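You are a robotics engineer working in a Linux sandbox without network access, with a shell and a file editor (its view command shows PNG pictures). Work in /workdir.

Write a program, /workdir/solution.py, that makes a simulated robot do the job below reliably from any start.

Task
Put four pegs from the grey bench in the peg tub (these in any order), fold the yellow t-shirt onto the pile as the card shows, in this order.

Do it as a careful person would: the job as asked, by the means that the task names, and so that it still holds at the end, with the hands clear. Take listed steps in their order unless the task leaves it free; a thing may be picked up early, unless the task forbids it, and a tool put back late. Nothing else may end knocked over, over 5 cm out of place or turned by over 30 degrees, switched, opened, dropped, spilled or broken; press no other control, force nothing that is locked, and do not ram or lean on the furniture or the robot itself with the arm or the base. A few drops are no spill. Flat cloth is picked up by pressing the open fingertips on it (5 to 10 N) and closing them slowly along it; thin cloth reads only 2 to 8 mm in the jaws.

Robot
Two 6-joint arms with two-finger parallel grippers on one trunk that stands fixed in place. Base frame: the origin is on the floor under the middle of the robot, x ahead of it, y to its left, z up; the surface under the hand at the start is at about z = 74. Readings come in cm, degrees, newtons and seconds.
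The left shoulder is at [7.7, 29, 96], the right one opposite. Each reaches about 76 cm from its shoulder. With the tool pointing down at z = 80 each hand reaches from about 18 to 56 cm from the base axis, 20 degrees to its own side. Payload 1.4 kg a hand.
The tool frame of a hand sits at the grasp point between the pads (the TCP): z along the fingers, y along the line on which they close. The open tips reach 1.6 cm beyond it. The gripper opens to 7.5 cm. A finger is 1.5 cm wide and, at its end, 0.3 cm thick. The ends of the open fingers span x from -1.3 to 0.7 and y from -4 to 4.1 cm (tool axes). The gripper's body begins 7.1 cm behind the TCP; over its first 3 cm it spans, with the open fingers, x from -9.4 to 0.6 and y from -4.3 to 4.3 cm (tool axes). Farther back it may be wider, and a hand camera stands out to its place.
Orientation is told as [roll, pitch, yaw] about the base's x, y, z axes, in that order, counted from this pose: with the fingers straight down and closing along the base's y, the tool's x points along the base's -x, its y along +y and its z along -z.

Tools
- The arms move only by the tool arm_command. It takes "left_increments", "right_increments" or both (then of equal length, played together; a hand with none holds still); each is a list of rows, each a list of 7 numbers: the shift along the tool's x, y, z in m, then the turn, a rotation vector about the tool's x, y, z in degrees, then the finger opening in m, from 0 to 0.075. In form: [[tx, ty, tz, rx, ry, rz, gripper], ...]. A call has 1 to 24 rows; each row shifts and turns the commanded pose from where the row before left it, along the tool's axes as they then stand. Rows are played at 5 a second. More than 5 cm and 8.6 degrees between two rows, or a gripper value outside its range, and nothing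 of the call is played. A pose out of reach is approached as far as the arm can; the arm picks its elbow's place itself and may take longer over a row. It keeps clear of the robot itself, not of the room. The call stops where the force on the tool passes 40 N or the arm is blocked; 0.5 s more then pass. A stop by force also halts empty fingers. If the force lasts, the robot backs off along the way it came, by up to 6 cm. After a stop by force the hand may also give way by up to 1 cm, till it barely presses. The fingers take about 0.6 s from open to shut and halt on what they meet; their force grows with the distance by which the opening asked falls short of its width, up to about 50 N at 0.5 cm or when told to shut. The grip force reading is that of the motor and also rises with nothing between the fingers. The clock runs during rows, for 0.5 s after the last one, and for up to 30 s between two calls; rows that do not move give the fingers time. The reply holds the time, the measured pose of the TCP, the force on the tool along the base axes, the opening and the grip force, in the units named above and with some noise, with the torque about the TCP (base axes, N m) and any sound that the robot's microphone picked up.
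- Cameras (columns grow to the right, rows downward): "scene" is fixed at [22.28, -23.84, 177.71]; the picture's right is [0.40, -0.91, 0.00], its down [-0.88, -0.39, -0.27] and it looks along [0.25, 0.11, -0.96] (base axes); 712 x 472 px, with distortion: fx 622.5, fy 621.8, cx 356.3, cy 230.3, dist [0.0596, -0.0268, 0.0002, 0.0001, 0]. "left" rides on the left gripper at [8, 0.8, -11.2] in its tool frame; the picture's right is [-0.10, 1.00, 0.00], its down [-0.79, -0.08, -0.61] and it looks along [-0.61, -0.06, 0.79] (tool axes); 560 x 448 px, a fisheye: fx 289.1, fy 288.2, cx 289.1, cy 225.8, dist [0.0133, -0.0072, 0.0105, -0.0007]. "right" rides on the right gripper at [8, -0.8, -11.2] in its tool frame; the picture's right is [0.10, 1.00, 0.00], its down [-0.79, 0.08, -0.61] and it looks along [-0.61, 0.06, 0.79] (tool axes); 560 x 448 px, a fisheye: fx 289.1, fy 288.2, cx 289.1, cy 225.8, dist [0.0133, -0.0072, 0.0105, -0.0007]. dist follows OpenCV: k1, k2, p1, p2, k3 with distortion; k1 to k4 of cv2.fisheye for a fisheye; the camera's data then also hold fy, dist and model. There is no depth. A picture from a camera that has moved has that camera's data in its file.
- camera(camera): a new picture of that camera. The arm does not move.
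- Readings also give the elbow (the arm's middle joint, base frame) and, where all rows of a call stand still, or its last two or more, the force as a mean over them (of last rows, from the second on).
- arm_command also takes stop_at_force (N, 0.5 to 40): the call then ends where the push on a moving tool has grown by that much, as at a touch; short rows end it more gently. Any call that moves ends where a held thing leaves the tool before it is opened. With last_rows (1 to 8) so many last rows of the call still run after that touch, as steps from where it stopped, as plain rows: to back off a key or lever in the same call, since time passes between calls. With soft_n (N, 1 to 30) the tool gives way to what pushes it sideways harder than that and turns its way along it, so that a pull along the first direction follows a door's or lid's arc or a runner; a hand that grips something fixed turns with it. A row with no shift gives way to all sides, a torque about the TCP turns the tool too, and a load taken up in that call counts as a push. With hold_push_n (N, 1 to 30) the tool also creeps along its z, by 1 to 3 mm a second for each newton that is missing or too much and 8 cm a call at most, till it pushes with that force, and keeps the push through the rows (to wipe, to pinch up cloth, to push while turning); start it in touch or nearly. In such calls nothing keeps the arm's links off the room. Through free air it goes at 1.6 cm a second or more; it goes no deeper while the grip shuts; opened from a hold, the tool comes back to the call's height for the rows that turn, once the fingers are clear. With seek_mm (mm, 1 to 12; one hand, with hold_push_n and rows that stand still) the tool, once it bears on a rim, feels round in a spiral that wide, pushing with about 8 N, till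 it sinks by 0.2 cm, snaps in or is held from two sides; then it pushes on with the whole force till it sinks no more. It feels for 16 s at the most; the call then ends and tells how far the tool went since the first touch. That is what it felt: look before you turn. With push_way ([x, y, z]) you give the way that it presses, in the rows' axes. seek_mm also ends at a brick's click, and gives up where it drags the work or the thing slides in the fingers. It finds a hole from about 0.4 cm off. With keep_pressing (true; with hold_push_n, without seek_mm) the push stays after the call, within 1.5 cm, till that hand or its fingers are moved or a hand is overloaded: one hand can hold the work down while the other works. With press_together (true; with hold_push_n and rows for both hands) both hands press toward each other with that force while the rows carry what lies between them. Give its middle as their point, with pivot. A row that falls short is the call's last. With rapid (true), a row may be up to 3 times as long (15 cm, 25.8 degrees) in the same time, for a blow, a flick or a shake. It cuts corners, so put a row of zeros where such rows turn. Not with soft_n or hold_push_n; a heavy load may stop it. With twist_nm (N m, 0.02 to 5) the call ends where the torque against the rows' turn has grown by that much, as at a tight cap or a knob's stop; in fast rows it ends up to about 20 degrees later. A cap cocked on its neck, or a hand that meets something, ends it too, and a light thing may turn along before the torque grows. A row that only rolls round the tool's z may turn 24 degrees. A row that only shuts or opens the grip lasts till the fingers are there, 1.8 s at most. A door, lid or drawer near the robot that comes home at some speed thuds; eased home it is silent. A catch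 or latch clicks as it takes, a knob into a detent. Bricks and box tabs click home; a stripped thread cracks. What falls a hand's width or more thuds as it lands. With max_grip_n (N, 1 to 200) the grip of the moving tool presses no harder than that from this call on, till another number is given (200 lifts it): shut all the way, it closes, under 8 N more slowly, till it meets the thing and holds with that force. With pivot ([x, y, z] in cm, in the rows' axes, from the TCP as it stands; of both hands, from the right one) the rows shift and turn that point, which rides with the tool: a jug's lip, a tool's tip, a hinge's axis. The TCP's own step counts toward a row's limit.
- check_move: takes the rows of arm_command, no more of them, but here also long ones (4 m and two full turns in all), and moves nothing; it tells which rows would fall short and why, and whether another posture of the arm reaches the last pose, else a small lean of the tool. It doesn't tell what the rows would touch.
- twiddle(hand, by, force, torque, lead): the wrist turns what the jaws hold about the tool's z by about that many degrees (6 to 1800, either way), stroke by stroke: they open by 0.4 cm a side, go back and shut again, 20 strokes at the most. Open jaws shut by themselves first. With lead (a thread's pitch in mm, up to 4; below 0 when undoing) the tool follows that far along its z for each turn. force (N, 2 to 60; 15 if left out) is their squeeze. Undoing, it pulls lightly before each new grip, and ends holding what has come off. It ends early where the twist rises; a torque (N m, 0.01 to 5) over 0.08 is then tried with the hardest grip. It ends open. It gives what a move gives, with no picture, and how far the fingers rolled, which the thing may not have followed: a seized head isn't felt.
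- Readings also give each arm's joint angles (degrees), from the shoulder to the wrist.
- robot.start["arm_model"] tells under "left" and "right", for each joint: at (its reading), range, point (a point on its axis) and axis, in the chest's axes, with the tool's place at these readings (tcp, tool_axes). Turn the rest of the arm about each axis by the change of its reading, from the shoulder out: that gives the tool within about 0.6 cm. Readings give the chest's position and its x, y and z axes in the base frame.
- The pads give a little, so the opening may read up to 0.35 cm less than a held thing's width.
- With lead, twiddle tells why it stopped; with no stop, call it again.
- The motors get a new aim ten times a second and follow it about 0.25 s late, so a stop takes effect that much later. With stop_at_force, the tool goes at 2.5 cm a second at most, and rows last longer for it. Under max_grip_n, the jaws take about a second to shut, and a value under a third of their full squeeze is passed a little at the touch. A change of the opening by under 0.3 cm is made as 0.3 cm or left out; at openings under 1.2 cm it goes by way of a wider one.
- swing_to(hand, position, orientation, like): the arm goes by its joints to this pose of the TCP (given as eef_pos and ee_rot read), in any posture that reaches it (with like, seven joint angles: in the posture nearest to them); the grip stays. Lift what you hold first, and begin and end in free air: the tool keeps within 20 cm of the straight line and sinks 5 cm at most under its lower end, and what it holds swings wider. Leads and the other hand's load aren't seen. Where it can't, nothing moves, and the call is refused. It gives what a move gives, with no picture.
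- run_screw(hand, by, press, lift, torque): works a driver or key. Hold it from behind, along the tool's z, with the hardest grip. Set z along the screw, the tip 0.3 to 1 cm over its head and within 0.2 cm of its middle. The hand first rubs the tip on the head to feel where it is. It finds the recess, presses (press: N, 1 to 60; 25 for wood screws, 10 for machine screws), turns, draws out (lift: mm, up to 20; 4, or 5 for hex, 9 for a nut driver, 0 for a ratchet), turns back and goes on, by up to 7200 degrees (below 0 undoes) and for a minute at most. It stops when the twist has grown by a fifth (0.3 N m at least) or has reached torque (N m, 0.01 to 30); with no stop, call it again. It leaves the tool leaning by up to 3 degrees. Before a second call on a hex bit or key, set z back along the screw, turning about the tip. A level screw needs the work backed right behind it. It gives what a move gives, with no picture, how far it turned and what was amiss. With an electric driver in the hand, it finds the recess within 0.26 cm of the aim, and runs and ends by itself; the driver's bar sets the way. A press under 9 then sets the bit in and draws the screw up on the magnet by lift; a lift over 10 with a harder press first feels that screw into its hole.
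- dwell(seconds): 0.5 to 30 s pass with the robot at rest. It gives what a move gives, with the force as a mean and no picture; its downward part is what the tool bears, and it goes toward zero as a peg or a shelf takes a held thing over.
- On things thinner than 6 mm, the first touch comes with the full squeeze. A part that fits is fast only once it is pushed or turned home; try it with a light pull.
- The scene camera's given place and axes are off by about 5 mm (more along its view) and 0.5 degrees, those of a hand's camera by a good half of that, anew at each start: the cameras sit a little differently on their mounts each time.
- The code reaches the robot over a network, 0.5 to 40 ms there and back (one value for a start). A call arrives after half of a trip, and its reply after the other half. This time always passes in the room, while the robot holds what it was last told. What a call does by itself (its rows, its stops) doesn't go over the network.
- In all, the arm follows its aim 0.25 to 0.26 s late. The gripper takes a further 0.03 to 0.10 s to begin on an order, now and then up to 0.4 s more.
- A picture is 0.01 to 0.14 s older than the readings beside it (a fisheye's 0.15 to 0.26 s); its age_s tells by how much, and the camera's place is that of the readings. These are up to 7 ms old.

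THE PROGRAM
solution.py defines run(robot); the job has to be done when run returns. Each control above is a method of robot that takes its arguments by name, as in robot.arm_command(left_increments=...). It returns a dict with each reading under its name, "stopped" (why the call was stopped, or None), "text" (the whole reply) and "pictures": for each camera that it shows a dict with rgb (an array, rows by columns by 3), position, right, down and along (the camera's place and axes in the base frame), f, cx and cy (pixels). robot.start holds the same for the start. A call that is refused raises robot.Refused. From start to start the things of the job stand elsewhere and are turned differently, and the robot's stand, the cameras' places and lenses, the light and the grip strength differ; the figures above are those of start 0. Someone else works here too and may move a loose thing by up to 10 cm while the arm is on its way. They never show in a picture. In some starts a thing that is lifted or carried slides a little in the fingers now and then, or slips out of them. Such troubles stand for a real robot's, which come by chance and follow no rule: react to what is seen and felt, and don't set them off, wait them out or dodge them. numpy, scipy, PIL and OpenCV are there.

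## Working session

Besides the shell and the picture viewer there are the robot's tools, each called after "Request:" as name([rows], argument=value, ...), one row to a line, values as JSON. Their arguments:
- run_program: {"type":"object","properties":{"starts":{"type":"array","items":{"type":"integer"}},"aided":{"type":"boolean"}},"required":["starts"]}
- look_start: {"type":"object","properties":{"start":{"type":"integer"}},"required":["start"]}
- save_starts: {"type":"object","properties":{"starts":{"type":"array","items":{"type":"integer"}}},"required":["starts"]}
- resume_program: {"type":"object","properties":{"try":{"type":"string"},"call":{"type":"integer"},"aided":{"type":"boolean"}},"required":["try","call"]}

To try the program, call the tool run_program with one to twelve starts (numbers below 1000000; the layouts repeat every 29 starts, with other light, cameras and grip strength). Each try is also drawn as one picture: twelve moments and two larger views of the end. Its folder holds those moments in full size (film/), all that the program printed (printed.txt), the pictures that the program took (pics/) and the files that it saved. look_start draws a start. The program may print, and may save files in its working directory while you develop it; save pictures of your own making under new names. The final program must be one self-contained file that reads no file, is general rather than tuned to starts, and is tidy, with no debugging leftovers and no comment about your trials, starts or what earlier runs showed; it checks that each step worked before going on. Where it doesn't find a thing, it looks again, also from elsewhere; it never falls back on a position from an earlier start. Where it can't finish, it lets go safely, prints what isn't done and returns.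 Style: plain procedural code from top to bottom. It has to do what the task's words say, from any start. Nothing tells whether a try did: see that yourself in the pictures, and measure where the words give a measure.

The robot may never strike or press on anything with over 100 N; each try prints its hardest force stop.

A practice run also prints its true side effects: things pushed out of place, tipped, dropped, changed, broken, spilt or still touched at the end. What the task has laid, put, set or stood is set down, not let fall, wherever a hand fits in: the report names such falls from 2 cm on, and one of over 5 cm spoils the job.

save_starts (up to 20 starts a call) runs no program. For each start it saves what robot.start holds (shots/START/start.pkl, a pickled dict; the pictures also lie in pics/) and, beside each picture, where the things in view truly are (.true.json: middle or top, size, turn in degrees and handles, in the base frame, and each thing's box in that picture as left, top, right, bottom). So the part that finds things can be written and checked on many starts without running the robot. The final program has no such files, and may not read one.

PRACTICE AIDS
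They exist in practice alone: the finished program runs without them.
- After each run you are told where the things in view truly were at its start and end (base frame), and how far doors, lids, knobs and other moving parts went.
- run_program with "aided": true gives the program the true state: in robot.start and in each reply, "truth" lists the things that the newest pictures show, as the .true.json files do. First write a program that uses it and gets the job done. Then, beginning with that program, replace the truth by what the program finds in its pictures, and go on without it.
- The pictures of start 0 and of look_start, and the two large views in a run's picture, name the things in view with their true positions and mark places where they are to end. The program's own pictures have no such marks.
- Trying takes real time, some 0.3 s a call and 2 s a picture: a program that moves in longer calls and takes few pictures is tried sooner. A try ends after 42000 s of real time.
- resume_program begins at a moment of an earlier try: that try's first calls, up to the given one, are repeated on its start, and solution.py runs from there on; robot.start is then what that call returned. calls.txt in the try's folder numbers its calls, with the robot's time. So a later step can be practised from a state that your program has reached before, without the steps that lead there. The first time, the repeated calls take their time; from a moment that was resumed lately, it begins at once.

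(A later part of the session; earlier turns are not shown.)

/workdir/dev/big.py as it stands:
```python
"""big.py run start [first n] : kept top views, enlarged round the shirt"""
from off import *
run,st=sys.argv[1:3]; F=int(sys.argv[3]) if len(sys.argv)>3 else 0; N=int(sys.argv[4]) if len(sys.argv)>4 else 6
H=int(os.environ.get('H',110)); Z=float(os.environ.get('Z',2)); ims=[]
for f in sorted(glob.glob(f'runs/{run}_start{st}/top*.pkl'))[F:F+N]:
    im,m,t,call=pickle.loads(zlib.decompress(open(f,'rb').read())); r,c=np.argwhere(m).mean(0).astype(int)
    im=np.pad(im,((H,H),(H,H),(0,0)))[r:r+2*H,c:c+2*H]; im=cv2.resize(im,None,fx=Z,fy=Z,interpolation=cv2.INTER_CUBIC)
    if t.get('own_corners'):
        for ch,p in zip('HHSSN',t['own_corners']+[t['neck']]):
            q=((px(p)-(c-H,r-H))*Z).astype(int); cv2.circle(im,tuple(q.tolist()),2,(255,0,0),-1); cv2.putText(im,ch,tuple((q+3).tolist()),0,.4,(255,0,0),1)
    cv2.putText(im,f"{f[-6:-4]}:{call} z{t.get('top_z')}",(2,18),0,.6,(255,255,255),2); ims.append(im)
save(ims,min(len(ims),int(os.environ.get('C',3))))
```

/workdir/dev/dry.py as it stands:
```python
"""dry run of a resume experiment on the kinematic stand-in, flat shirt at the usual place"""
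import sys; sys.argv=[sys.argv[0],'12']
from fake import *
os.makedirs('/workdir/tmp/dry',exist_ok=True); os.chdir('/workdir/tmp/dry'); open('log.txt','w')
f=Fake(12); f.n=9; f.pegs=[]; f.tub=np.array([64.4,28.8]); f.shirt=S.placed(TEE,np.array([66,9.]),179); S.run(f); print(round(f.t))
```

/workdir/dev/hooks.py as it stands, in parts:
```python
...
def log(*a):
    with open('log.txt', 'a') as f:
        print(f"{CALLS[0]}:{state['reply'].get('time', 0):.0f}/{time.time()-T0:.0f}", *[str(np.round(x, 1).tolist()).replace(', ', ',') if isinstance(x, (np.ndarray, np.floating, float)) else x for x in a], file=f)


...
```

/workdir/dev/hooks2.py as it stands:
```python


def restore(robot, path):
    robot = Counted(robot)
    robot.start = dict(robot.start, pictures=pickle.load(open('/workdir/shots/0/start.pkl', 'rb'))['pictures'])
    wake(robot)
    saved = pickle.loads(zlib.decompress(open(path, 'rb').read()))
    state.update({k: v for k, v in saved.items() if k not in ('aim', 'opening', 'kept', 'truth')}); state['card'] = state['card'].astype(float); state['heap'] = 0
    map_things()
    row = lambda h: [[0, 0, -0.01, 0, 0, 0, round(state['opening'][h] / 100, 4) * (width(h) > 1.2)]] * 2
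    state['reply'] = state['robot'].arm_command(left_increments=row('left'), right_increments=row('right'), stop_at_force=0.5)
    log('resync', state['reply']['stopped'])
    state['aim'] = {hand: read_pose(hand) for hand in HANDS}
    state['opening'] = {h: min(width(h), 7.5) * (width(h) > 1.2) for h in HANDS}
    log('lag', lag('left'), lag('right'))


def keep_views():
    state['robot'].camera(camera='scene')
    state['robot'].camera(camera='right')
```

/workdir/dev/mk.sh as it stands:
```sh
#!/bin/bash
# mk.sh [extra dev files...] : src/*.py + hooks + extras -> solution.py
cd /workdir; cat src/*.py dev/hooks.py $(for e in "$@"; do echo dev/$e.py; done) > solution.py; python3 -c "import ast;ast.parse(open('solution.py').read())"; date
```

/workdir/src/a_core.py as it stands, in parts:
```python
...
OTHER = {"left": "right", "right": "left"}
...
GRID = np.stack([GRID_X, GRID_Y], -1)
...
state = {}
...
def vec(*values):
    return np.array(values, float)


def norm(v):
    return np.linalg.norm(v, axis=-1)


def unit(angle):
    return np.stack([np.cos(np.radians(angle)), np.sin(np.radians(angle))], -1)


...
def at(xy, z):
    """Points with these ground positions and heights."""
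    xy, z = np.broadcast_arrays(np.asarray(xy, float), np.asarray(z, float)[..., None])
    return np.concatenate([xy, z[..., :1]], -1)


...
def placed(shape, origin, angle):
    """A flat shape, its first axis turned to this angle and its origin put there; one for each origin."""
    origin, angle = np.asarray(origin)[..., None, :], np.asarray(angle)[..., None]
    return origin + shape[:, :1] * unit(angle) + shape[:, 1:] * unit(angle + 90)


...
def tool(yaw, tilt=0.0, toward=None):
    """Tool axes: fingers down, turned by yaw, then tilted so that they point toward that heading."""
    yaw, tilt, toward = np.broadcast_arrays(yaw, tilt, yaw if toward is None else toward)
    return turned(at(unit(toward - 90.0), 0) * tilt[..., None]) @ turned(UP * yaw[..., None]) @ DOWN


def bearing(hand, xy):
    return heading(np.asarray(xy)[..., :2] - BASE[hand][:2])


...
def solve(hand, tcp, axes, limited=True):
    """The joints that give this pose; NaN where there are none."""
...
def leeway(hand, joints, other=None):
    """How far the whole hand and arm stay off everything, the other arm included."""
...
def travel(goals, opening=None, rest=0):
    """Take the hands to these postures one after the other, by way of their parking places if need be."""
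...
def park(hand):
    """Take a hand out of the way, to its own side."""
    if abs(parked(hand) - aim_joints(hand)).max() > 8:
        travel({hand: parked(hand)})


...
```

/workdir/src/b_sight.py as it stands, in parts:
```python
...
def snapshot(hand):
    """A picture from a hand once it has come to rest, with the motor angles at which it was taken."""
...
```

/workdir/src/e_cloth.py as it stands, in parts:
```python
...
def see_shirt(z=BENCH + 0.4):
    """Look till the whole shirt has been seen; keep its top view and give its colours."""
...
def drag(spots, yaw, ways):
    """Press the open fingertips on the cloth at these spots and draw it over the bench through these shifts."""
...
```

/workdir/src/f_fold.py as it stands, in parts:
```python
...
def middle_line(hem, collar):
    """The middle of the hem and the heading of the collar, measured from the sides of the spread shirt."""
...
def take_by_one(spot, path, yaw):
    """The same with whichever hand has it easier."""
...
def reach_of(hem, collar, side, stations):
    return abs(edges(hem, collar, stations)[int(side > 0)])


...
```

Request:
resume_program(try="016_start12", call=729, aided=true)

```text
start 12: the program ran to its end; ended at 906 s after 39 calls; force stops 0; side effects: none; picture: runs/023_start12/film.png
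truly, at the start (base frame, cm): peg middle [41.0, -2.9, 74.8], turned 29.0 degrees; peg tub middle [68.2, 3.5, 76.3], turned -162.0 degrees; peg middle [46.5, -10.3, 74.8], turned 172.0 degrees; peg middle [42.1, 7.0, 74.8], turned 8.0 degrees; peg middle [45.5, 14.6, 74.8], turned -25.0 degrees; yellow t-shirt middle [53.2, -33.0, 76.2], its own corners (two of the hem, then the upper outer ends) [[47.9, -34.6, 74.3], [53.7, -32.4, 74.2], [55.7, -39.5, 74.1], [50.3, -21.0, 74.2]], the middle of its top edge [58.2, -30.0, 74.2], 22% lying open
truly, at the end (base frame, cm): peg middle [65.3, 30.1, 75.2], turned -31.0 degrees; peg tub middle [64.4, 28.8, 76.3], turned -168.0 degrees; peg middle [64.7, 28.3, 75.2], turned 153.0 degrees; peg middle [65.5, 29.1, 76.8], turned -32.0 degrees; peg middle [63.5, 27.0, 75.2], turned -26.0 degrees; yellow t-shirt middle [45.1, 9.3, 74.6], its own corners (two of the hem, then the upper outer ends) [[68.5, 21.0, 74.4], [66.5, -5.8, 74.7], [36.9, -8.9, 74.1], [40.2, 24.6, 74.1]], the middle of its top edge [25.4, 9.9, 73.9], 85% lying open; folded green t-shirt middle [62.9, -59.6, 77.1], turned -69.0 degrees; folded blue t-shirt middle [62.3, -57.8, 75.0], turned -68.0 degrees
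```

```bash
cd /workdir; cut -c1-220 runs/023_start12/log.txt
```

```text
1:854/1 resync stopped in row 1 (left hand): the force on the tool changed by as much as was asked; the commanded pose now lies on the row's line, as far along as the tool got
1:854/1 lag [0.0,0.0,0.0] [0.0,0.0,0.0]
4:858/5 pile [57.9,-56.6] 178.2 20.8 17.2
4:858/5 start [57.9,-56.6,-1.8,20.8,17.2] ([57.6, -58.0, 77.1], -95.0) ([57.4, -59.3, 75.0], -98.0)
6:861/8 press [0.1,0.1,0.3]
7:863/11 dragged [0.4,-0.4,0.2] [6.1, -4.1, -0.1]
11:866/15 pile [56.4,-49.9] 180.0 20.5 17.5
11:866/15 after [56.4,-49.9,0.0,20.5,17.5] ([56.4, -51.1, 77.1], -90.0) ([56.3, -52.1, 75.0], -93.0)
13:870/18 press [0.0,0.0,0.4]
14:872/21 dragged [1.1,-0.7,0.3] [6.0, -4.1, 3.2]
18:875/26 pile [55.7,-42.9] 3.2 20.9 17.4
18:875/26 after [55.7,-42.9,3.2,20.9,17.4] ([55.6, -44.2, 77.1], -89.0) ([55.6, -45.1, 75.0], -92.0)
20:879/29 press [0.2,0.3,0.3]
21:881/32 dragged [1.0,-0.5,0.2] [6.2, -2.6, 3.2]
25:884/36 pile [54.9,-38.1] 16.4 21.1 17.3
25:884/36 after [54.9,-38.1,16.4,21.1,17.3] ([54.7, -39.2, 77.1], -77.0) ([55.0, -39.5, 75.0], -80.0)
25:884/36 push [5.6,51.3,80.3,44.5,109.6,78.5] [-8.3,58.4,66.7,46.3,108.1,63.9]
27:890/43 pushed [-0.2,0.9,0.3] [-0.1, 3.0, 4.2]
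32:895/47 pile [58.1,-47.4] 20.0 21.1 17.3
32:895/48 after [58.1,-47.4,20.0,21.1,17.3] ([57.8, -48.5, 77.1], -74.0) ([57.7, -47.1, 75.0], -74.0)
32:895/48 push [-6.2,55.4,72.4,43.0,107.9,62.4] [-19.3,78.1,27.8,59.1,105.4,49.0]
34:901/54 pushed [0.1,0.4,0.7] [-2.6, 1.8, 8.1]
39:906/59 pile [63.3,-58.5] 24.9 21.1 17.3
39:906/60 after [63.3,-58.5,24.9,21.1,17.3] ([62.9, -59.6, 77.1], -69.0) ([62.3, -57.8, 75.0], -68.0)
```

```bash
cd /workdir
cat >> dev/hooks2.py <<'EOF'


def side_view(hand, target, far=22, height=81):
    """a low picture of a place, for my own eyes"""
    park(OTHER[hand])
    facing = bearing(hand, target)
    for tilt in (100, 90, 80, 70, 60):
        for z in (height, height + 3, height + 6):
            axes = tool(facing + 180, tilt, facing)
            for ax in (tool(facing + 90, tilt, facing), tool(facing - 90, tilt, facing), tool(facing, tilt - 20)):
                joints = solve(hand, at(target - far * unit(facing), z), ax)
                if leeway(hand, joints) > 0.5:
                    travel({hand: joints}, opening=0, rest=2); snapshot(hand); log('side view', tilt, z, joints); return
    log('no side view')
EOF
cat > dev/y3.py <<'EOF'


def run(robot):
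    restore(robot, '/workdir/runs/016_start12/ck_pegs.pkl')
    try:
        state["shirt"] = norm(GRID - (45, 8)) < 5
        see_shirt()
        hem, collar = middle_line(vec(66, 8), 180); log('line', hem, collar)
        for side, path in ((1, [[1, 5], [3, 10], [7, 8], [11, 4], [12, 1.5], [6, 1.2], [0, .8], [-2, .5]]),
                           (-1, [[1, 5], [3, 10], [4, 13], [7, 10], [10, 6], [12, 2], [12, .8]])):
            inward, height = np.array(path).T
            take_by_one(placed(vec(33, side * 11)[None], hem, collar)[0], at(inward[:, None] * unit(collar - 90 * side), height), collar)
            see_shirt()
        outer = reach_of(hem, collar, -1, np.arange(28, 37.0)); log('outer', outer)
        park('right')
        drag({'left': placed(vec(28 + outer.argmax(), 2.5 - outer.max())[None], hem, collar)[0]}, collar,
             {'left': np.linspace(0, 26 - outer.max(), 5)[1:, None] * unit(collar - 90)})
        see_shirt()
        side_view('right', vec(35, -8), 15)
    except Exception:
        log(traceback.format_exc())
EOF
dev/mk.sh hooks2 y3; python3 dev/dry.py; cut -c1-200 tmp/dry/log.txt | grep -v "press\|shifts" | tail -12
```

```text
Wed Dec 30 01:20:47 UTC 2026
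105
22:24/2 shut 0.3
23:28/2 landed [0.0,0.0,0.0] 0.3
42:50/3 seen 2 area 1295 0.2 80.5
42:50/3 take left [30.1,21.4] [0.2,-12.0,0.8]
43:53/3 fold 0 [-16.7,28.7,128.3,23.0,90.0,-17.6] [-35.6,36.8,113.0,30.1,90.0,-36.5]
49:59/4 shut 0.3
50:62/4 landed [0.0,0.0,0.0] 0.3
68:79/6 seen 3 area 1293 0.2 80.5
68:79/6 outer [20.2,20.8,21.5,22.0,22.8,21.8,20.8,19.5,18.5]
75:88/6 dragged [0.0,0.0,0.5]
92:105/8 seen 4 area 1292 0.2 80.5
92:105/8 no side view
```

Request:
resume_program(try="016_start12", call=729, aided=true)

```text
start 12: the program ran to its end; ended at 974 s after 82 calls; force stops 0; side effects: none; picture: runs/024_start12/film.png
truly, at the start (base frame, cm): peg middle [41.0, -2.9, 74.8], turned 29.0 degrees; peg tub middle [68.2, 3.5, 76.3], turned -162.0 degrees; peg middle [46.5, -10.3, 74.8], turned 172.0 degrees; peg middle [42.1, 7.0, 74.8], turned 8.0 degrees; peg middle [45.5, 14.6, 74.8], turned -25.0 degrees; yellow t-shirt middle [53.2, -33.0, 76.2], its own corners (two of the hem, then the upper outer ends) [[47.9, -34.6, 74.3], [53.7, -32.4, 74.2], [55.7, -39.5, 74.1], [50.3, -21.0, 74.2]], the middle of its top edge [58.2, -30.0, 74.2], 22% lying open
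truly, at the end (base frame, cm): peg middle [65.3, 30.1, 75.2], turned -31.0 degrees; peg tub middle [64.4, 28.8, 76.3], turned -168.0 degrees; peg middle [64.7, 28.3, 75.2], turned 153.0 degrees; peg middle [65.5, 29.1, 76.8], turned -32.0 degrees; peg middle [63.5, 27.0, 75.2], turned -26.0 degrees; yellow t-shirt middle [41.9, 14.5, 74.5], its own corners (two of the hem, then the upper outer ends) [[64.3, 23.0, 75.6], [61.9, -2.1, 75.1], [31.4, -8.0, 74.3], [34.6, 33.4, 74.1]], the middle of its top edge [24.7, 16.2, 71.4], 85% lying open
```

```bash
cd /workdir; cut -c1-200 runs/024_start12/log.txt | grep -v "press\|shifts"; C=3 Z=2 H=110 python3 dev/big.py 024 12 1 3; python3 - <<'EOF'
import cv2,glob,os,numpy as np
F=sorted(glob.glob('/workdir/runs/024_start12/pics/*.png'),key=lambda f:int(os.path.basename(f).split('_')[0]))
a=cv2.imread(F[-1]); b=cv2.imread('/workdir/tmp/s.png'); a=np.pad(a,((0,0),(0,b.shape[1]-a.shape[1]),(0,0))); cv2.imwrite('/workdir/tmp/s.png',np.vstack([b,a]))
EOF
```

```text
1:854/1 resync stopped in row 1 (left hand): the force on the tool changed by as much as was asked; the commanded pose now lies on the row's line, as far along as the tool got
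1:854/1 lag [0.0,0.0,0.0] [0.0,0.0,0.0]
15:875/19 seen 1 area 1238 0.8 77.3
15:875/19 line [65.8,9.5] 178.7
15:875/19 take right [32.5,-0.7] [-0.0,-2.0,0.5]
15:875/19 fold 0 [43.4,48.8,89.8,41.4,90.0,44.7] [41.4,46.4,94.6,39.0,90.0,42.7]
21:883/42 shut 0.3
22:886/65 landed [0.4,0.2,0.1] 0.3
38:910/99 seen 2 area 1169 0.8 77.4
38:910/99 take left [33.0,21.3] [-0.3,-12.0,0.8]
39:914/102 fold 0 [-15.6,32.9,120.5,26.6,90.0,-14.2] [-33.7,40.2,106.6,33.2,90.0,-32.3]
45:922/125 shut 0.3
46:925/144 landed [0.5,-0.2,0.2] 0.3
62:949/177 seen 3 area 984 0.7 78.3
62:949/177 outer [7.2,7.5,7.5,7.2,6.8,5.5,4.5,4.5,4.2]
68:958/216 dragged [-0.1,-0.8,0.5]
81:971/235 seen 4 area 1205 0.8 77.1
82:974/237 no side view
```

View /workdir/tmp/s.png

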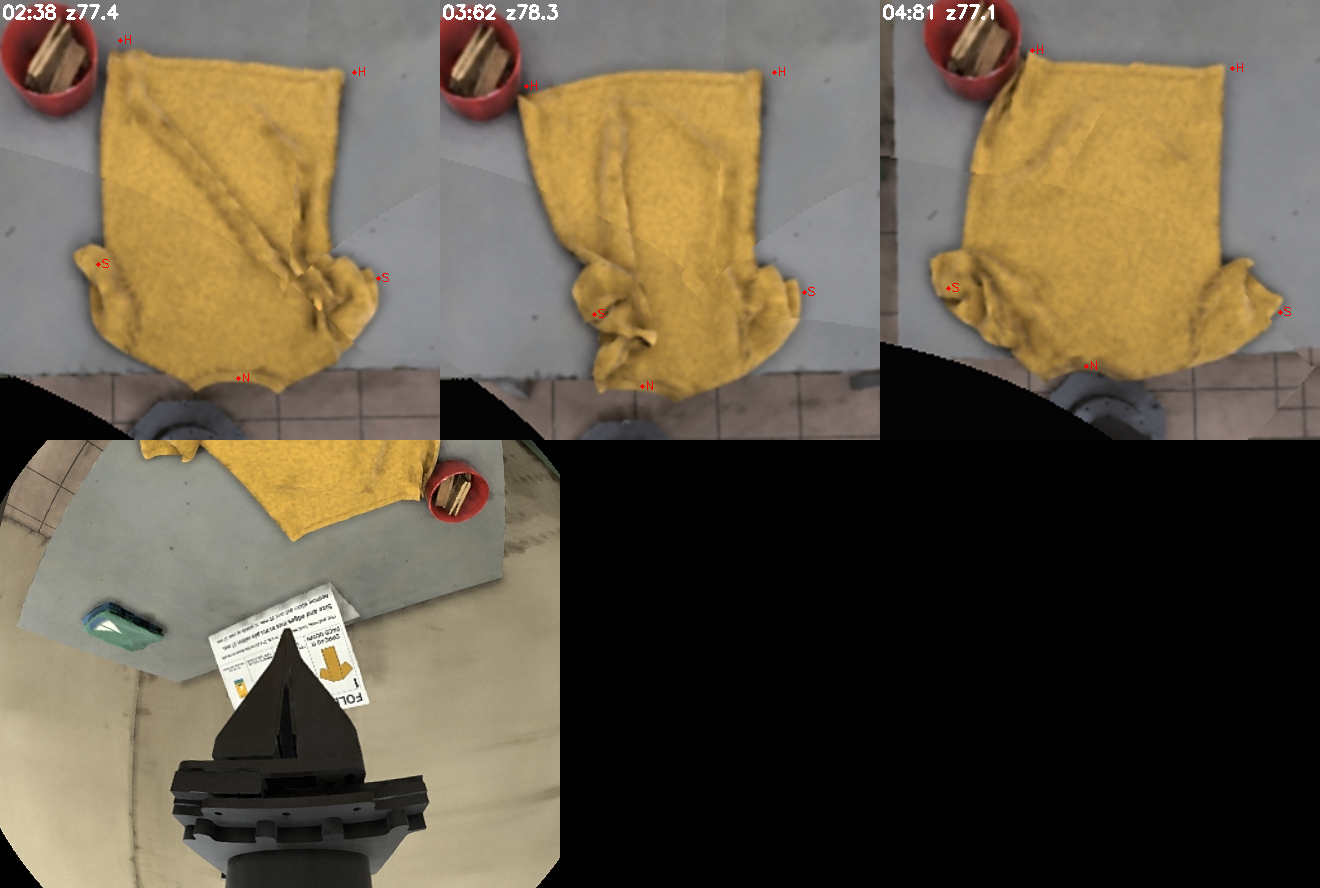

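```bash
cd /workdir && ls && ls src dev && wc -l src/*.py
```

```text
dev
pics
runs
shots
solution.py
src
start0
tmp
dev:
an10.py
an10b.py
big.py
c5.py
cal1.py
cal2.py
cal3.py
cal4.py
cl.py
close.py
dry.py
e1.py
e2.py
e3.py
e4.py
ed.py
fake.py
g1.py
g2.py
g3.py
g4.py
g5.py
hooks.py
hooks2.py
k1.py
lay.py
lib.py
lib2.py
mk.sh
off.py
s0.py
s1.py
sheet.py
sheet2.py
t1.py
t10.py
t11.py
t12.py
t13.py
t14.py
t15.py
t16.py
t17.py
t18.py
t19.py
t2.py
t20.py
t21.py
t3.py
t4.py
t5.py
t6.py
t7.py
t8.py
t9.py
tk.py
tops.py
util.py
v1.py
x1.py
x2.py
x3.py
x4.py
x5.py
y1.py
y2.py
y3.py

src:
a_core.py
b_sight.py
c_bench.py
d_pegs.py
e_cloth.py
f_fold.py
  430 src/a_core.py
  241 src/b_sight.py
  116 src/c_bench.py
  183 src/d_pegs.py
  475 src/e_cloth.py
  121 src/f_fold.py
 1566 total
```

```bash
cd /workdir && cat src/a_core.py
```

```text
"""Put four pegs in the tub, then fold the yellow t-shirt onto the pile as the card shows.

Lengths are in cm and angles in degrees, in the base frame. Arm postures are six joint angles.
"""
import itertools

import cv2
import numpy as np
from scipy import ndimage, optimize
from scipy.spatial.transform import Rotation

HANDS = ("left", "right")
OTHER = {"left": "right", "right": "left"}
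BASE = {"left": np.array([6.0, 30.0, 96.0]), "right": np.array([6.0, -30.0, 96.0])}
JOINT_LOW = np.array([-140.0, -80.0, 18.0, -85.0, 8.0, -115.0])
JOINT_HIGH = np.array([140.0, 112.0, 170.0, 85.0, 172.0, 115.0])
TUCKED = np.array([0.0, 92.0, 76.0, 90.0, 0.0])
UP = np.array([0.0, 0.0, 1.0])
DOWN = np.diag([-1.0, 1.0, -1.0])
BENCH = 74.0
PEG_SEEN = BENCH + 1.0
TUB_HEIGHT = 4.5
TUB_RADIUS = 5.6
PILE_SEEN = BENCH + 3.5
CARD_SLOPE = 2.7
PEGS = 4
PEG_OPENING = 3.6
LENGTH, BREADTH = 44.0, 31.0
PINCH = 3.5
PRESS = 0.65
HEM_SPAN = 24.0
FOLD_LINE = 9.0
SLACK = 0.7
ROLL_SIDE = 1

# What the hand hides in the picture of its own camera.
SHUT_FINGERS = np.array([[284, 184], [306, 184], [372, 285], [384, 322], [425, 332], [425, 448], [150, 448],
                         [150, 332], [200, 322], [214, 285]])
OPEN_FINGERS = np.array([[205, 170], [390, 165], [505, 305], [480, 448], [110, 448], [95, 315]])

# Top views of the bench are images on this grid: rows run toward the robot, columns to its right.
CELL = 0.25
GRID_X, GRID_Y = np.meshgrid(np.arange(100, -25, -CELL), np.arange(75, -100, -CELL), indexing="ij")
GRID = np.stack([GRID_X, GRID_Y], -1)

# Balls that cover the hand (tool frame) and the arm as they are, and as the robot keeps them off its other arm.
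HAND_BALLS = np.array([[-1.5, 2.5, -3], [-1.5, -2.5, -3], [-7.5, 2.5, -9], [-7.5, -2.5, -9], [-1.5, 2.5, -9],
                       [-1.5, -2.5, -9], [8.3, 0, -11.6], [3.5, 0, -12], [-4.45, 0, -13]])
BALL_RADII = np.array([2.0] * 8 + [4.5] * 10)
ZONE_BALLS = np.array([[-1, 4.8, -1.2], [-1, -4.8, -1.2], [-9.6, 6.4, -8.9], [-9.6, -6.4, -8.9], [-0.6, 6.7, -10.4],
                       [-0.6, -6.7, -10.4], [-4.4, 3.6, -17.8], [-4.4, -3.6, -17.8], [8.9, 0, -13], [-8.4, 0, -19.8]])
ZONE_RADII = np.array([1.5, 1.5, 1.6, 1.6, 1.3, 1.3, 3.2, 3.2, 1.9, 4.6, 2.9, 5.7, 4.8, 4.8, 4.8, 9, 6, 5, 5])
ON_ROBOT = 3

state = {}


class Trouble(Exception):
    """A step could not be planned or did not work."""


# ---------------------------------------------------------------- geometry

def vec(*values):
    return np.array(values, float)


def norm(v):
    return np.linalg.norm(v, axis=-1)


def unit(angle):
    return np.stack([np.cos(np.radians(angle)), np.sin(np.radians(angle))], -1)


def heading(v):
    return np.degrees(np.arctan2(v[..., 1], v[..., 0]))


def wrap(angle, period=360):
    return (angle + period / 2) % period - period / 2


def at(xy, z):
    """Points with these ground positions and heights."""
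    xy, z = np.broadcast_arrays(np.asarray(xy, float), np.asarray(z, float)[..., None])
    return np.concatenate([xy, z[..., :1]], -1)


def turned(rotvec):
    rotvec = np.asarray(rotvec, float)
    return Rotation.from_rotvec(rotvec.reshape(-1, 3), degrees=True).as_matrix().reshape(rotvec.shape + (3,))


def placed(shape, origin, angle):
    """A flat shape, its first axis turned to this angle and its origin put there; one for each origin."""
    origin, angle = np.asarray(origin)[..., None, :], np.asarray(angle)[..., None]
    return origin + shape[:, :1] * unit(angle) + shape[:, 1:] * unit(angle + 90)


def cell(xy):
    row = np.clip(np.rint((GRID_X[0, 0] - xy[..., 0]) / CELL), 0, GRID_X.shape[0] - 1)
    column = np.clip(np.rint((GRID_Y[0, 0] - xy[..., 1]) / CELL), 0, GRID_X.shape[1] - 1)
    return np.nan_to_num(row).astype(int), np.nan_to_num(column).astype(int)


def depth(mask):
    """For each cell, how far it lies inside the mask; below zero outside of it."""
    inside = cv2.distanceTransform(mask.astype(np.uint8), cv2.DIST_L2, 5)
    outside = cv2.distanceTransform((~mask).astype(np.uint8), cv2.DIST_L2, 5)
    return np.clip(np.where(mask, inside - 0.5, 0.5 - outside) * CELL, -200, 200)


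def opened(mask, radius):
    return depth(depth(mask) > radius) > -radius


def closed(mask, radius):
    return depth(depth(mask) > -radius) > radius


def patches(mask, least):
    """The connected parts of a mask with at least this area, the largest first."""
    count, labels, stats, _ = cv2.connectedComponentsWithStats(mask.astype(np.uint8))
    order = sorted(range(1, count), key=lambda k: -stats[k, 4])
    return [labels == k for k in order if stats[k, 4] * CELL ** 2 >= least]


# ---------------------------------------------------------------- the arms

def tool(yaw, tilt=0.0, toward=None):
    """Tool axes: fingers down, turned by yaw, then tilted so that they point toward that heading."""
    yaw, tilt, toward = np.broadcast_arrays(yaw, tilt, yaw if toward is None else toward)
    return turned(at(unit(toward - 90.0), 0) * tilt[..., None]) @ turned(UP * yaw[..., None]) @ DOWN


def bearing(hand, xy):
    return heading(np.asarray(xy)[..., :2] - BASE[hand][:2])


def chain(hand, joints):
    """TCP, tool axes and the places of shoulder, elbow, wrist and last joint."""
    base, shoulder, elbow, pitch, swing, roll = np.moveaxis(np.radians(joints), -1, 0)[..., None]
    out = np.concatenate([np.cos(base), np.sin(base), 0 * base], -1)
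    side = np.cross(UP, out)
    upper, fore, link = (out * np.sin(t) + UP * np.cos(t)
                         for t in (shoulder, shoulder + elbow - 0.2402, shoulder + elbow + pitch))
    places = [BASE[hand] + 2 * out]
    for length, way in ((26.4, upper), (25.22, fore), (7.41, link)):
        places.append(places[-1] + length * way)
    z = link * np.sin(swing) + side * np.cos(swing)
    x = np.cross(side, link)
    x = x * np.cos(roll) + np.cross(z, x) * np.sin(roll)
    return places[-1] + 16.6 * z + 4.45 * x, np.stack([x, np.cross(z, x), z], -1), places


def pose_of(hand, joints):
    return chain(hand, joints)[:2]


def solve(hand, tcp, axes, limited=True):
    """The joints that give this pose; NaN where there are none."""
    x, z = axes[..., 0], axes[..., 2]
    last = tcp - 16.6 * z - 4.45 * x - BASE[hand]
    base = heading(last)
    out, side = at(unit(base), 0), at(unit(base + 90), 0)
    pitch = np.arctan2((z * out).sum(-1), z[..., 2]) % (2 * np.pi)
    far = (last * out).sum(-1) - 2 - 7.41 * np.sin(pitch)
    high = last[..., 2] - 7.41 * np.cos(pitch)
    bend = np.arccos(np.clip((far ** 2 + high ** 2 - 26.4 ** 2 - 25.22 ** 2) / (2 * 26.4 * 25.22), -1, 1))
    shoulder = np.arctan2(far, high) - np.arctan2(25.22 * np.sin(bend), 26.4 + 25.22 * np.cos(bend))
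    unrolled = np.cross(side, out * np.sin(pitch)[..., None] + UP * np.cos(pitch)[..., None])
    roll = np.arctan2((x * np.cross(z, unrolled)).sum(-1), (x * unrolled).sum(-1))
    swing = np.arccos(np.clip((z * side).sum(-1), -1, 1))
    joints = np.degrees(np.stack([np.radians(base), shoulder, bend + 0.2402, pitch - shoulder - bend - 0.2402,
                                  swing, roll], -1))
    if limited:
        motors = joints - state["offsets"][hand]
        cramped = motors[..., 2] - motors[..., 1] > 175
        joints[((motors < JOINT_LOW) | (motors > JOINT_HIGH)).any(-1) | (bend < 0.2) | cramped] = np.nan
    return joints


def balls(hand, joints, cover=HAND_BALLS):
    """Middles of the balls that cover a hand and its arm."""
    tcp, axes, (shoulder, elbow, wrist, last) = chain(hand, joints)
    arm = [last, wrist] + [wrist + (elbow - wrist) * k for k in (0.25, 0.5, 0.75, 1)]
    arm += [elbow + (shoulder - elbow) * k for k in (0.33, 0.67, 1)]
    return np.concatenate([tcp[..., None, :] + cover @ np.swapaxes(axes, -1, -2), np.stack(arm, -2)], -2)


def on_plate(points, margin=0):
    """Whether these places are over the robot's own top plate."""
    return (points[..., 0] < 16.5 + margin) & (abs(points[..., 1]) < 52 + margin)


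def set_heights(heights):
    """Keep a map of how high things stand, widened for each size of ball."""
    heights = np.where(on_plate(GRID), np.maximum(heights, 92), heights)
    state["heights"] = {}
    for radius in set(BALL_RADII):
        disc = cv2.getStructuringElement(cv2.MORPH_ELLIPSE, (2 * int(radius / CELL) + 1,) * 2)
        state["heights"][radius] = cv2.dilate(heights.astype(np.float32), disc)


def headroom(hand, joints):
    """How far the hand and arm, but for the fingertips, stay above everything; below zero if out of reach."""
    middles = balls(hand, joints)
    room = [middles[..., k, 2] - radius - state["heights"][radius][cell(middles[..., k, :])]
            for k, radius in enumerate(BALL_RADII[:-ON_ROBOT])]
    return np.nan_to_num(np.min(room, 0), nan=-99)


def leeway(hand, joints, other=None):
    """How far the whole hand and arm stay off everything, the other arm included."""
    other = aim_joints(OTHER[hand]) if other is None else other
    tcp = pose_of(hand, joints)[0]
    tips = tcp[..., 2] - 2.6 - state["heights"][4.5][cell(tcp)]
    apart = gap({hand: joints, OTHER[hand]: other}) - 2.5
    return np.nan_to_num(np.min([headroom(hand, joints), tips, apart], 0), nan=-99)


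def gap(joints):
    """How far the two arms stay apart, both truly and by their motors' readings."""
    gaps = []
    for read in (0, 1):
        left, right = (balls(hand, joints[hand] - read * state["offsets"][hand], ZONE_BALLS) for hand in HANDS)
        apart = norm(left[..., :, None, :] - right[..., None, :, :]) - ZONE_RADII - ZONE_RADII[:, None]
        gaps.append(apart.min((-1, -2)) + 2 * (1 - read))
    return np.nan_to_num(np.minimum(*gaps), nan=-99)


def postures(hand, tcp, yaw, margin=0.3):
    """For each point, joints that put the TCP there, as upright and as near to this yaw as they can; else NaN."""
    tilts = np.r_[np.arange(0, 50, 3.0), np.arange(50, 111, 6.0), -8, -16, -24, 10, 20, 30, 40, 50]
    inward = np.arange(len(tilts)) >= len(tilts) - 5
    facing = bearing(hand, tcp)[..., None]
    roll = np.clip(wrap(np.asarray(yaw)[..., None] - facing), -105, 105)
    joints = solve(hand, tcp[..., None, :], tool(facing + roll, tilts, np.where(inward, 180, facing)))
    cost = np.where(headroom(hand, joints) > margin, abs(tilts), np.inf)
    best = np.take_along_axis(joints, cost.argmin(-1)[..., None, None], -2)[..., 0, :]
    return np.where(np.isfinite(cost.min(-1))[..., None], best, np.nan)


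def tip_drop(axes, opening):
    """How far the lowest fingertip is under the TCP."""
    x, y, z = np.moveaxis(axes[..., 2, :], -1, 0)
    return np.maximum(0.8 * x, -0.7 * x) + abs(y) * (opening / 2 + 0.2) - 1.6 * z


def choices(*options):
    """Every combination of these options, as one flat array for each."""
    return [grid.ravel().astype(float) for grid in np.meshgrid(*options)]


def read_pose(hand):
    reply = state["reply"]
    axes = Rotation.from_euler("xyz", reply[hand + "_ee_rot"], degrees=True).as_matrix() @ DOWN
    return vec(*reply[hand + "_eef_pos"]), axes


def read_joints(hand):
    """Where the joints truly are."""
    return solve(hand, *read_pose(hand), limited=False) + state["offsets"][hand]


def aim_joints(hand):
    """Where the joints were last told to be."""
    return solve(hand, *state["aim"][hand], limited=False) + state["offsets"][hand]


def aim_point(hand):
    return pose_of(hand, aim_joints(hand))[0]


def lag(hand):
    """How far the TCP stays off its aim."""
    return pose_of(hand, read_joints(hand))[0] - aim_point(hand)


def width(hand):
    return state["reply"][hand + "_width"]


def holds(hand):
    return width(hand) > 0.1 and state["opening"][hand] == 0


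# ---------------------------------------------------------------- moving

def between(ways, shares):
    """Postures at these places along a list of postures, counted in steps of the list."""
    return np.stack([np.interp(shares, np.arange(len(ways)), joint) for joint in np.transpose(ways)], -1)


def paced(ways, step):
    """Rows of postures for each hand that follow its way at an even speed, the hands in step."""
    count = len(next(iter(ways.values()))) - 1
    shares = np.linspace(0, count, 30 * count + 1)
    effort = np.full(len(shares) - 1, 1e-6)
    for hand, way in ways.items():
        tcp, axes = pose_of(hand, between(way, shares))
        turn = Rotation.from_matrix(np.swapaxes(axes[:-1], 1, 2) @ axes[1:]).magnitude()
        effort = np.max([effort, norm(np.diff(tcp, axis=0)) / step, np.degrees(turn) / 7.9], 0)
    total = np.concatenate([[0], np.cumsum(effort)])
    shares = np.interp(np.linspace(0, total[-1], int(np.ceil(total[-1])) + 1)[1:], total, shares)
    return {hand: between(way, shares) for hand, way in ways.items()}


def move(*legs, step=4.6, opening=None, rest=0, **options):
    """Play legs of {hand: postures to pass}, with the fingers going to this opening, then rest some rows."""
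    ways = {hand: [aim_joints(hand)] for hand in legs[0]}
    for leg in legs:
        for hand, rows in paced({h: [ways[h][-1], *leg[h]] for h in leg}, step).items():
            ways[hand] += list(rows)
    rows = {}
    for hand, way in ways.items():
        if opening is not None:
            state["opening"][hand] = opening
        tcp, axes = state["aim"][hand]
        rows[hand] = []
        for next_tcp, next_axes in zip(*pose_of(hand, np.array(way[1:] + way[-1:] * rest) - state["offsets"][hand])):
            turn = Rotation.from_matrix(axes.T @ next_axes).as_rotvec(degrees=True)
            rows[hand].append(np.r_[(next_tcp - tcp) @ axes / 100, turn, state["opening"][hand] / 100].tolist())
            tcp, axes = next_tcp, next_axes
        state["aim"][hand] = tcp, axes
    for first in range(0, len(rows[hand]), 24):
        state["reply"] = state["robot"].arm_command(
            **{hand + "_increments": rows[hand][first:first + 24] for hand in rows}, **options)
        if state["reply"]["stopped"] or "out of reach" in state["reply"]["text"]:
            log("STOP", state["reply"]["stopped"], [l for l in state["reply"]["text"].split("\n") if "reach" in l])  #dev
            for hand in rows:
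                state["aim"][hand] = read_pose(hand)
            raise Trouble(state["reply"]["stopped"] or "a move fell short")


def grip(hands, opening, rest=0, **options):
    move({hand: [aim_joints(hand)] for hand in hands}, opening=opening, rest=rest, **options)


def tilted(hand, tcp, axes):
    """The joints for these poses, with the tool tilted outward as far as it must be; NaN where that does not help."""
    tilts = turned(at(unit(bearing(hand, tcp) - 90), 0)[..., None, :] * np.arange(0, 60, 2.0)[:, None])
    options = solve(hand, tcp[..., None, :], tilts @ axes[..., None, :, :])
    first = np.isnan(options[..., 0]).argmin(-1)
    return np.take_along_axis(options, first[..., None, None], -2)[..., 0, :]


def raised(hand, joints, rise):
    """The posture that much straight above this one; None if there is none."""
    tcp, axes = pose_of(hand, joints)
    joints = tilted(hand, tcp + UP * rise, axes)
    return None if np.isnan(joints[0]) else joints


def route(hand, start, goal, other):
    """Legs of a way between two postures that is clear of the room and of the other arm; None if there is none."""
    ends = [pose_of(hand, joints)[0] for joints in (start, goal)]
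    tucked = [np.r_[joints[0], TUCKED] for joints in (start, goal)]
    best = -np.inf, None
    for height, detour in itertools.product((0, 83, 88, 95), ([], tucked, tucked[:1], tucked[1:])):
        lifts = [raised(hand, joints, max(0, height - tcp[2])) for joints, tcp in zip((start, goal), ends)]
        if any(lift is None for lift in lifts):
            continue
        room = leeway(hand, between([lifts[0], *detour, lifts[1]], np.linspace(0, len(detour) + 1, 60)), other).min()
        if room > best[0] + 0.3:
            best = room, [lifts[0]], detour + [lifts[1]], [goal]
        if best[0] > 1.5:
            break
    if best[0] < min(0, gap({hand: start, OTHER[hand]: other}) - 2.5) - 0.5:
        return None
    legs = []
    for leg in best[1:]:
        if abs(leg[-1] - start).max() > 0.01 or len(leg) > 1:
            legs.append({hand: leg})
        start = leg[-1]
    return legs or [{hand: [goal]}]


def parked(hand):
    return np.r_[60 if hand == "left" else -75, TUCKED]


def travel(goals, opening=None, rest=0):
    """Take the hands to these postures one after the other, by way of their parking places if need be."""
    aside = [[]] + [[(hand, parked(hand)) for hand in hands] for count in (1, 2)
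                    for hands in itertools.permutations(HANDS, count) if not any(map(holds, hands))]
    for first, then in itertools.product(aside, itertools.permutations(goals.items())):
        places, trips = {hand: aim_joints(hand) for hand in HANDS}, []
        for hand, goal in first + list(then):
            trips.append(route(hand, places[hand], goal, places[OTHER[hand]]))
            places[hand] = goal
            if trips[-1] is None:
                break
        else:
            for legs in trips:
                move(*legs, opening=opening if list(legs[0])[0] in goals else None, rest=rest)
            return
    raise Trouble("there is no clear way for the hands")


def rise(hands, height, opening=None):
    """Lift these hands straight up, as far as they can go."""
    goals = {}
    for hand in hands:
        lifts = (raised(hand, aim_joints(hand), height * share) for share in (1, 0.6, 0.3))
        goals[hand] = [next((lift for lift in lifts if lift is not None), aim_joints(hand))]
    move(goals, opening=opening)


def park(hand):
    """Take a hand out of the way, to its own side."""
    if abs(parked(hand) - aim_joints(hand)).max() > 8:
        travel({hand: parked(hand)})


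def wake(robot):
    state.clear()
    state.update(robot=robot, reply=robot.start, offsets={}, skew={}, tint={}, mount={})
    for hand in HANDS:
        state["offsets"][hand], state["skew"][hand], state["tint"][hand] = np.zeros(6), np.zeros(3), np.zeros(3)
        tcp, axes = read_pose(hand)
        picture = robot.start["pictures"][hand]
        state["mount"][hand] = (picture["position"] - tcp) @ axes, axes.T @ frame_of(picture)
    state["aim"] = {hand: read_pose(hand) for hand in HANDS}
    state["opening"] = {hand: min(width(hand), 7.5) for hand in HANDS}
    far = np.min([norm(GRID - BASE[hand][:2]) for hand in HANDS], 0)
    set_heights(np.clip(BENCH + CARD_SLOPE * np.maximum(far - 54, GRID_X - 58), BENCH + 7, BENCH + 27))
```

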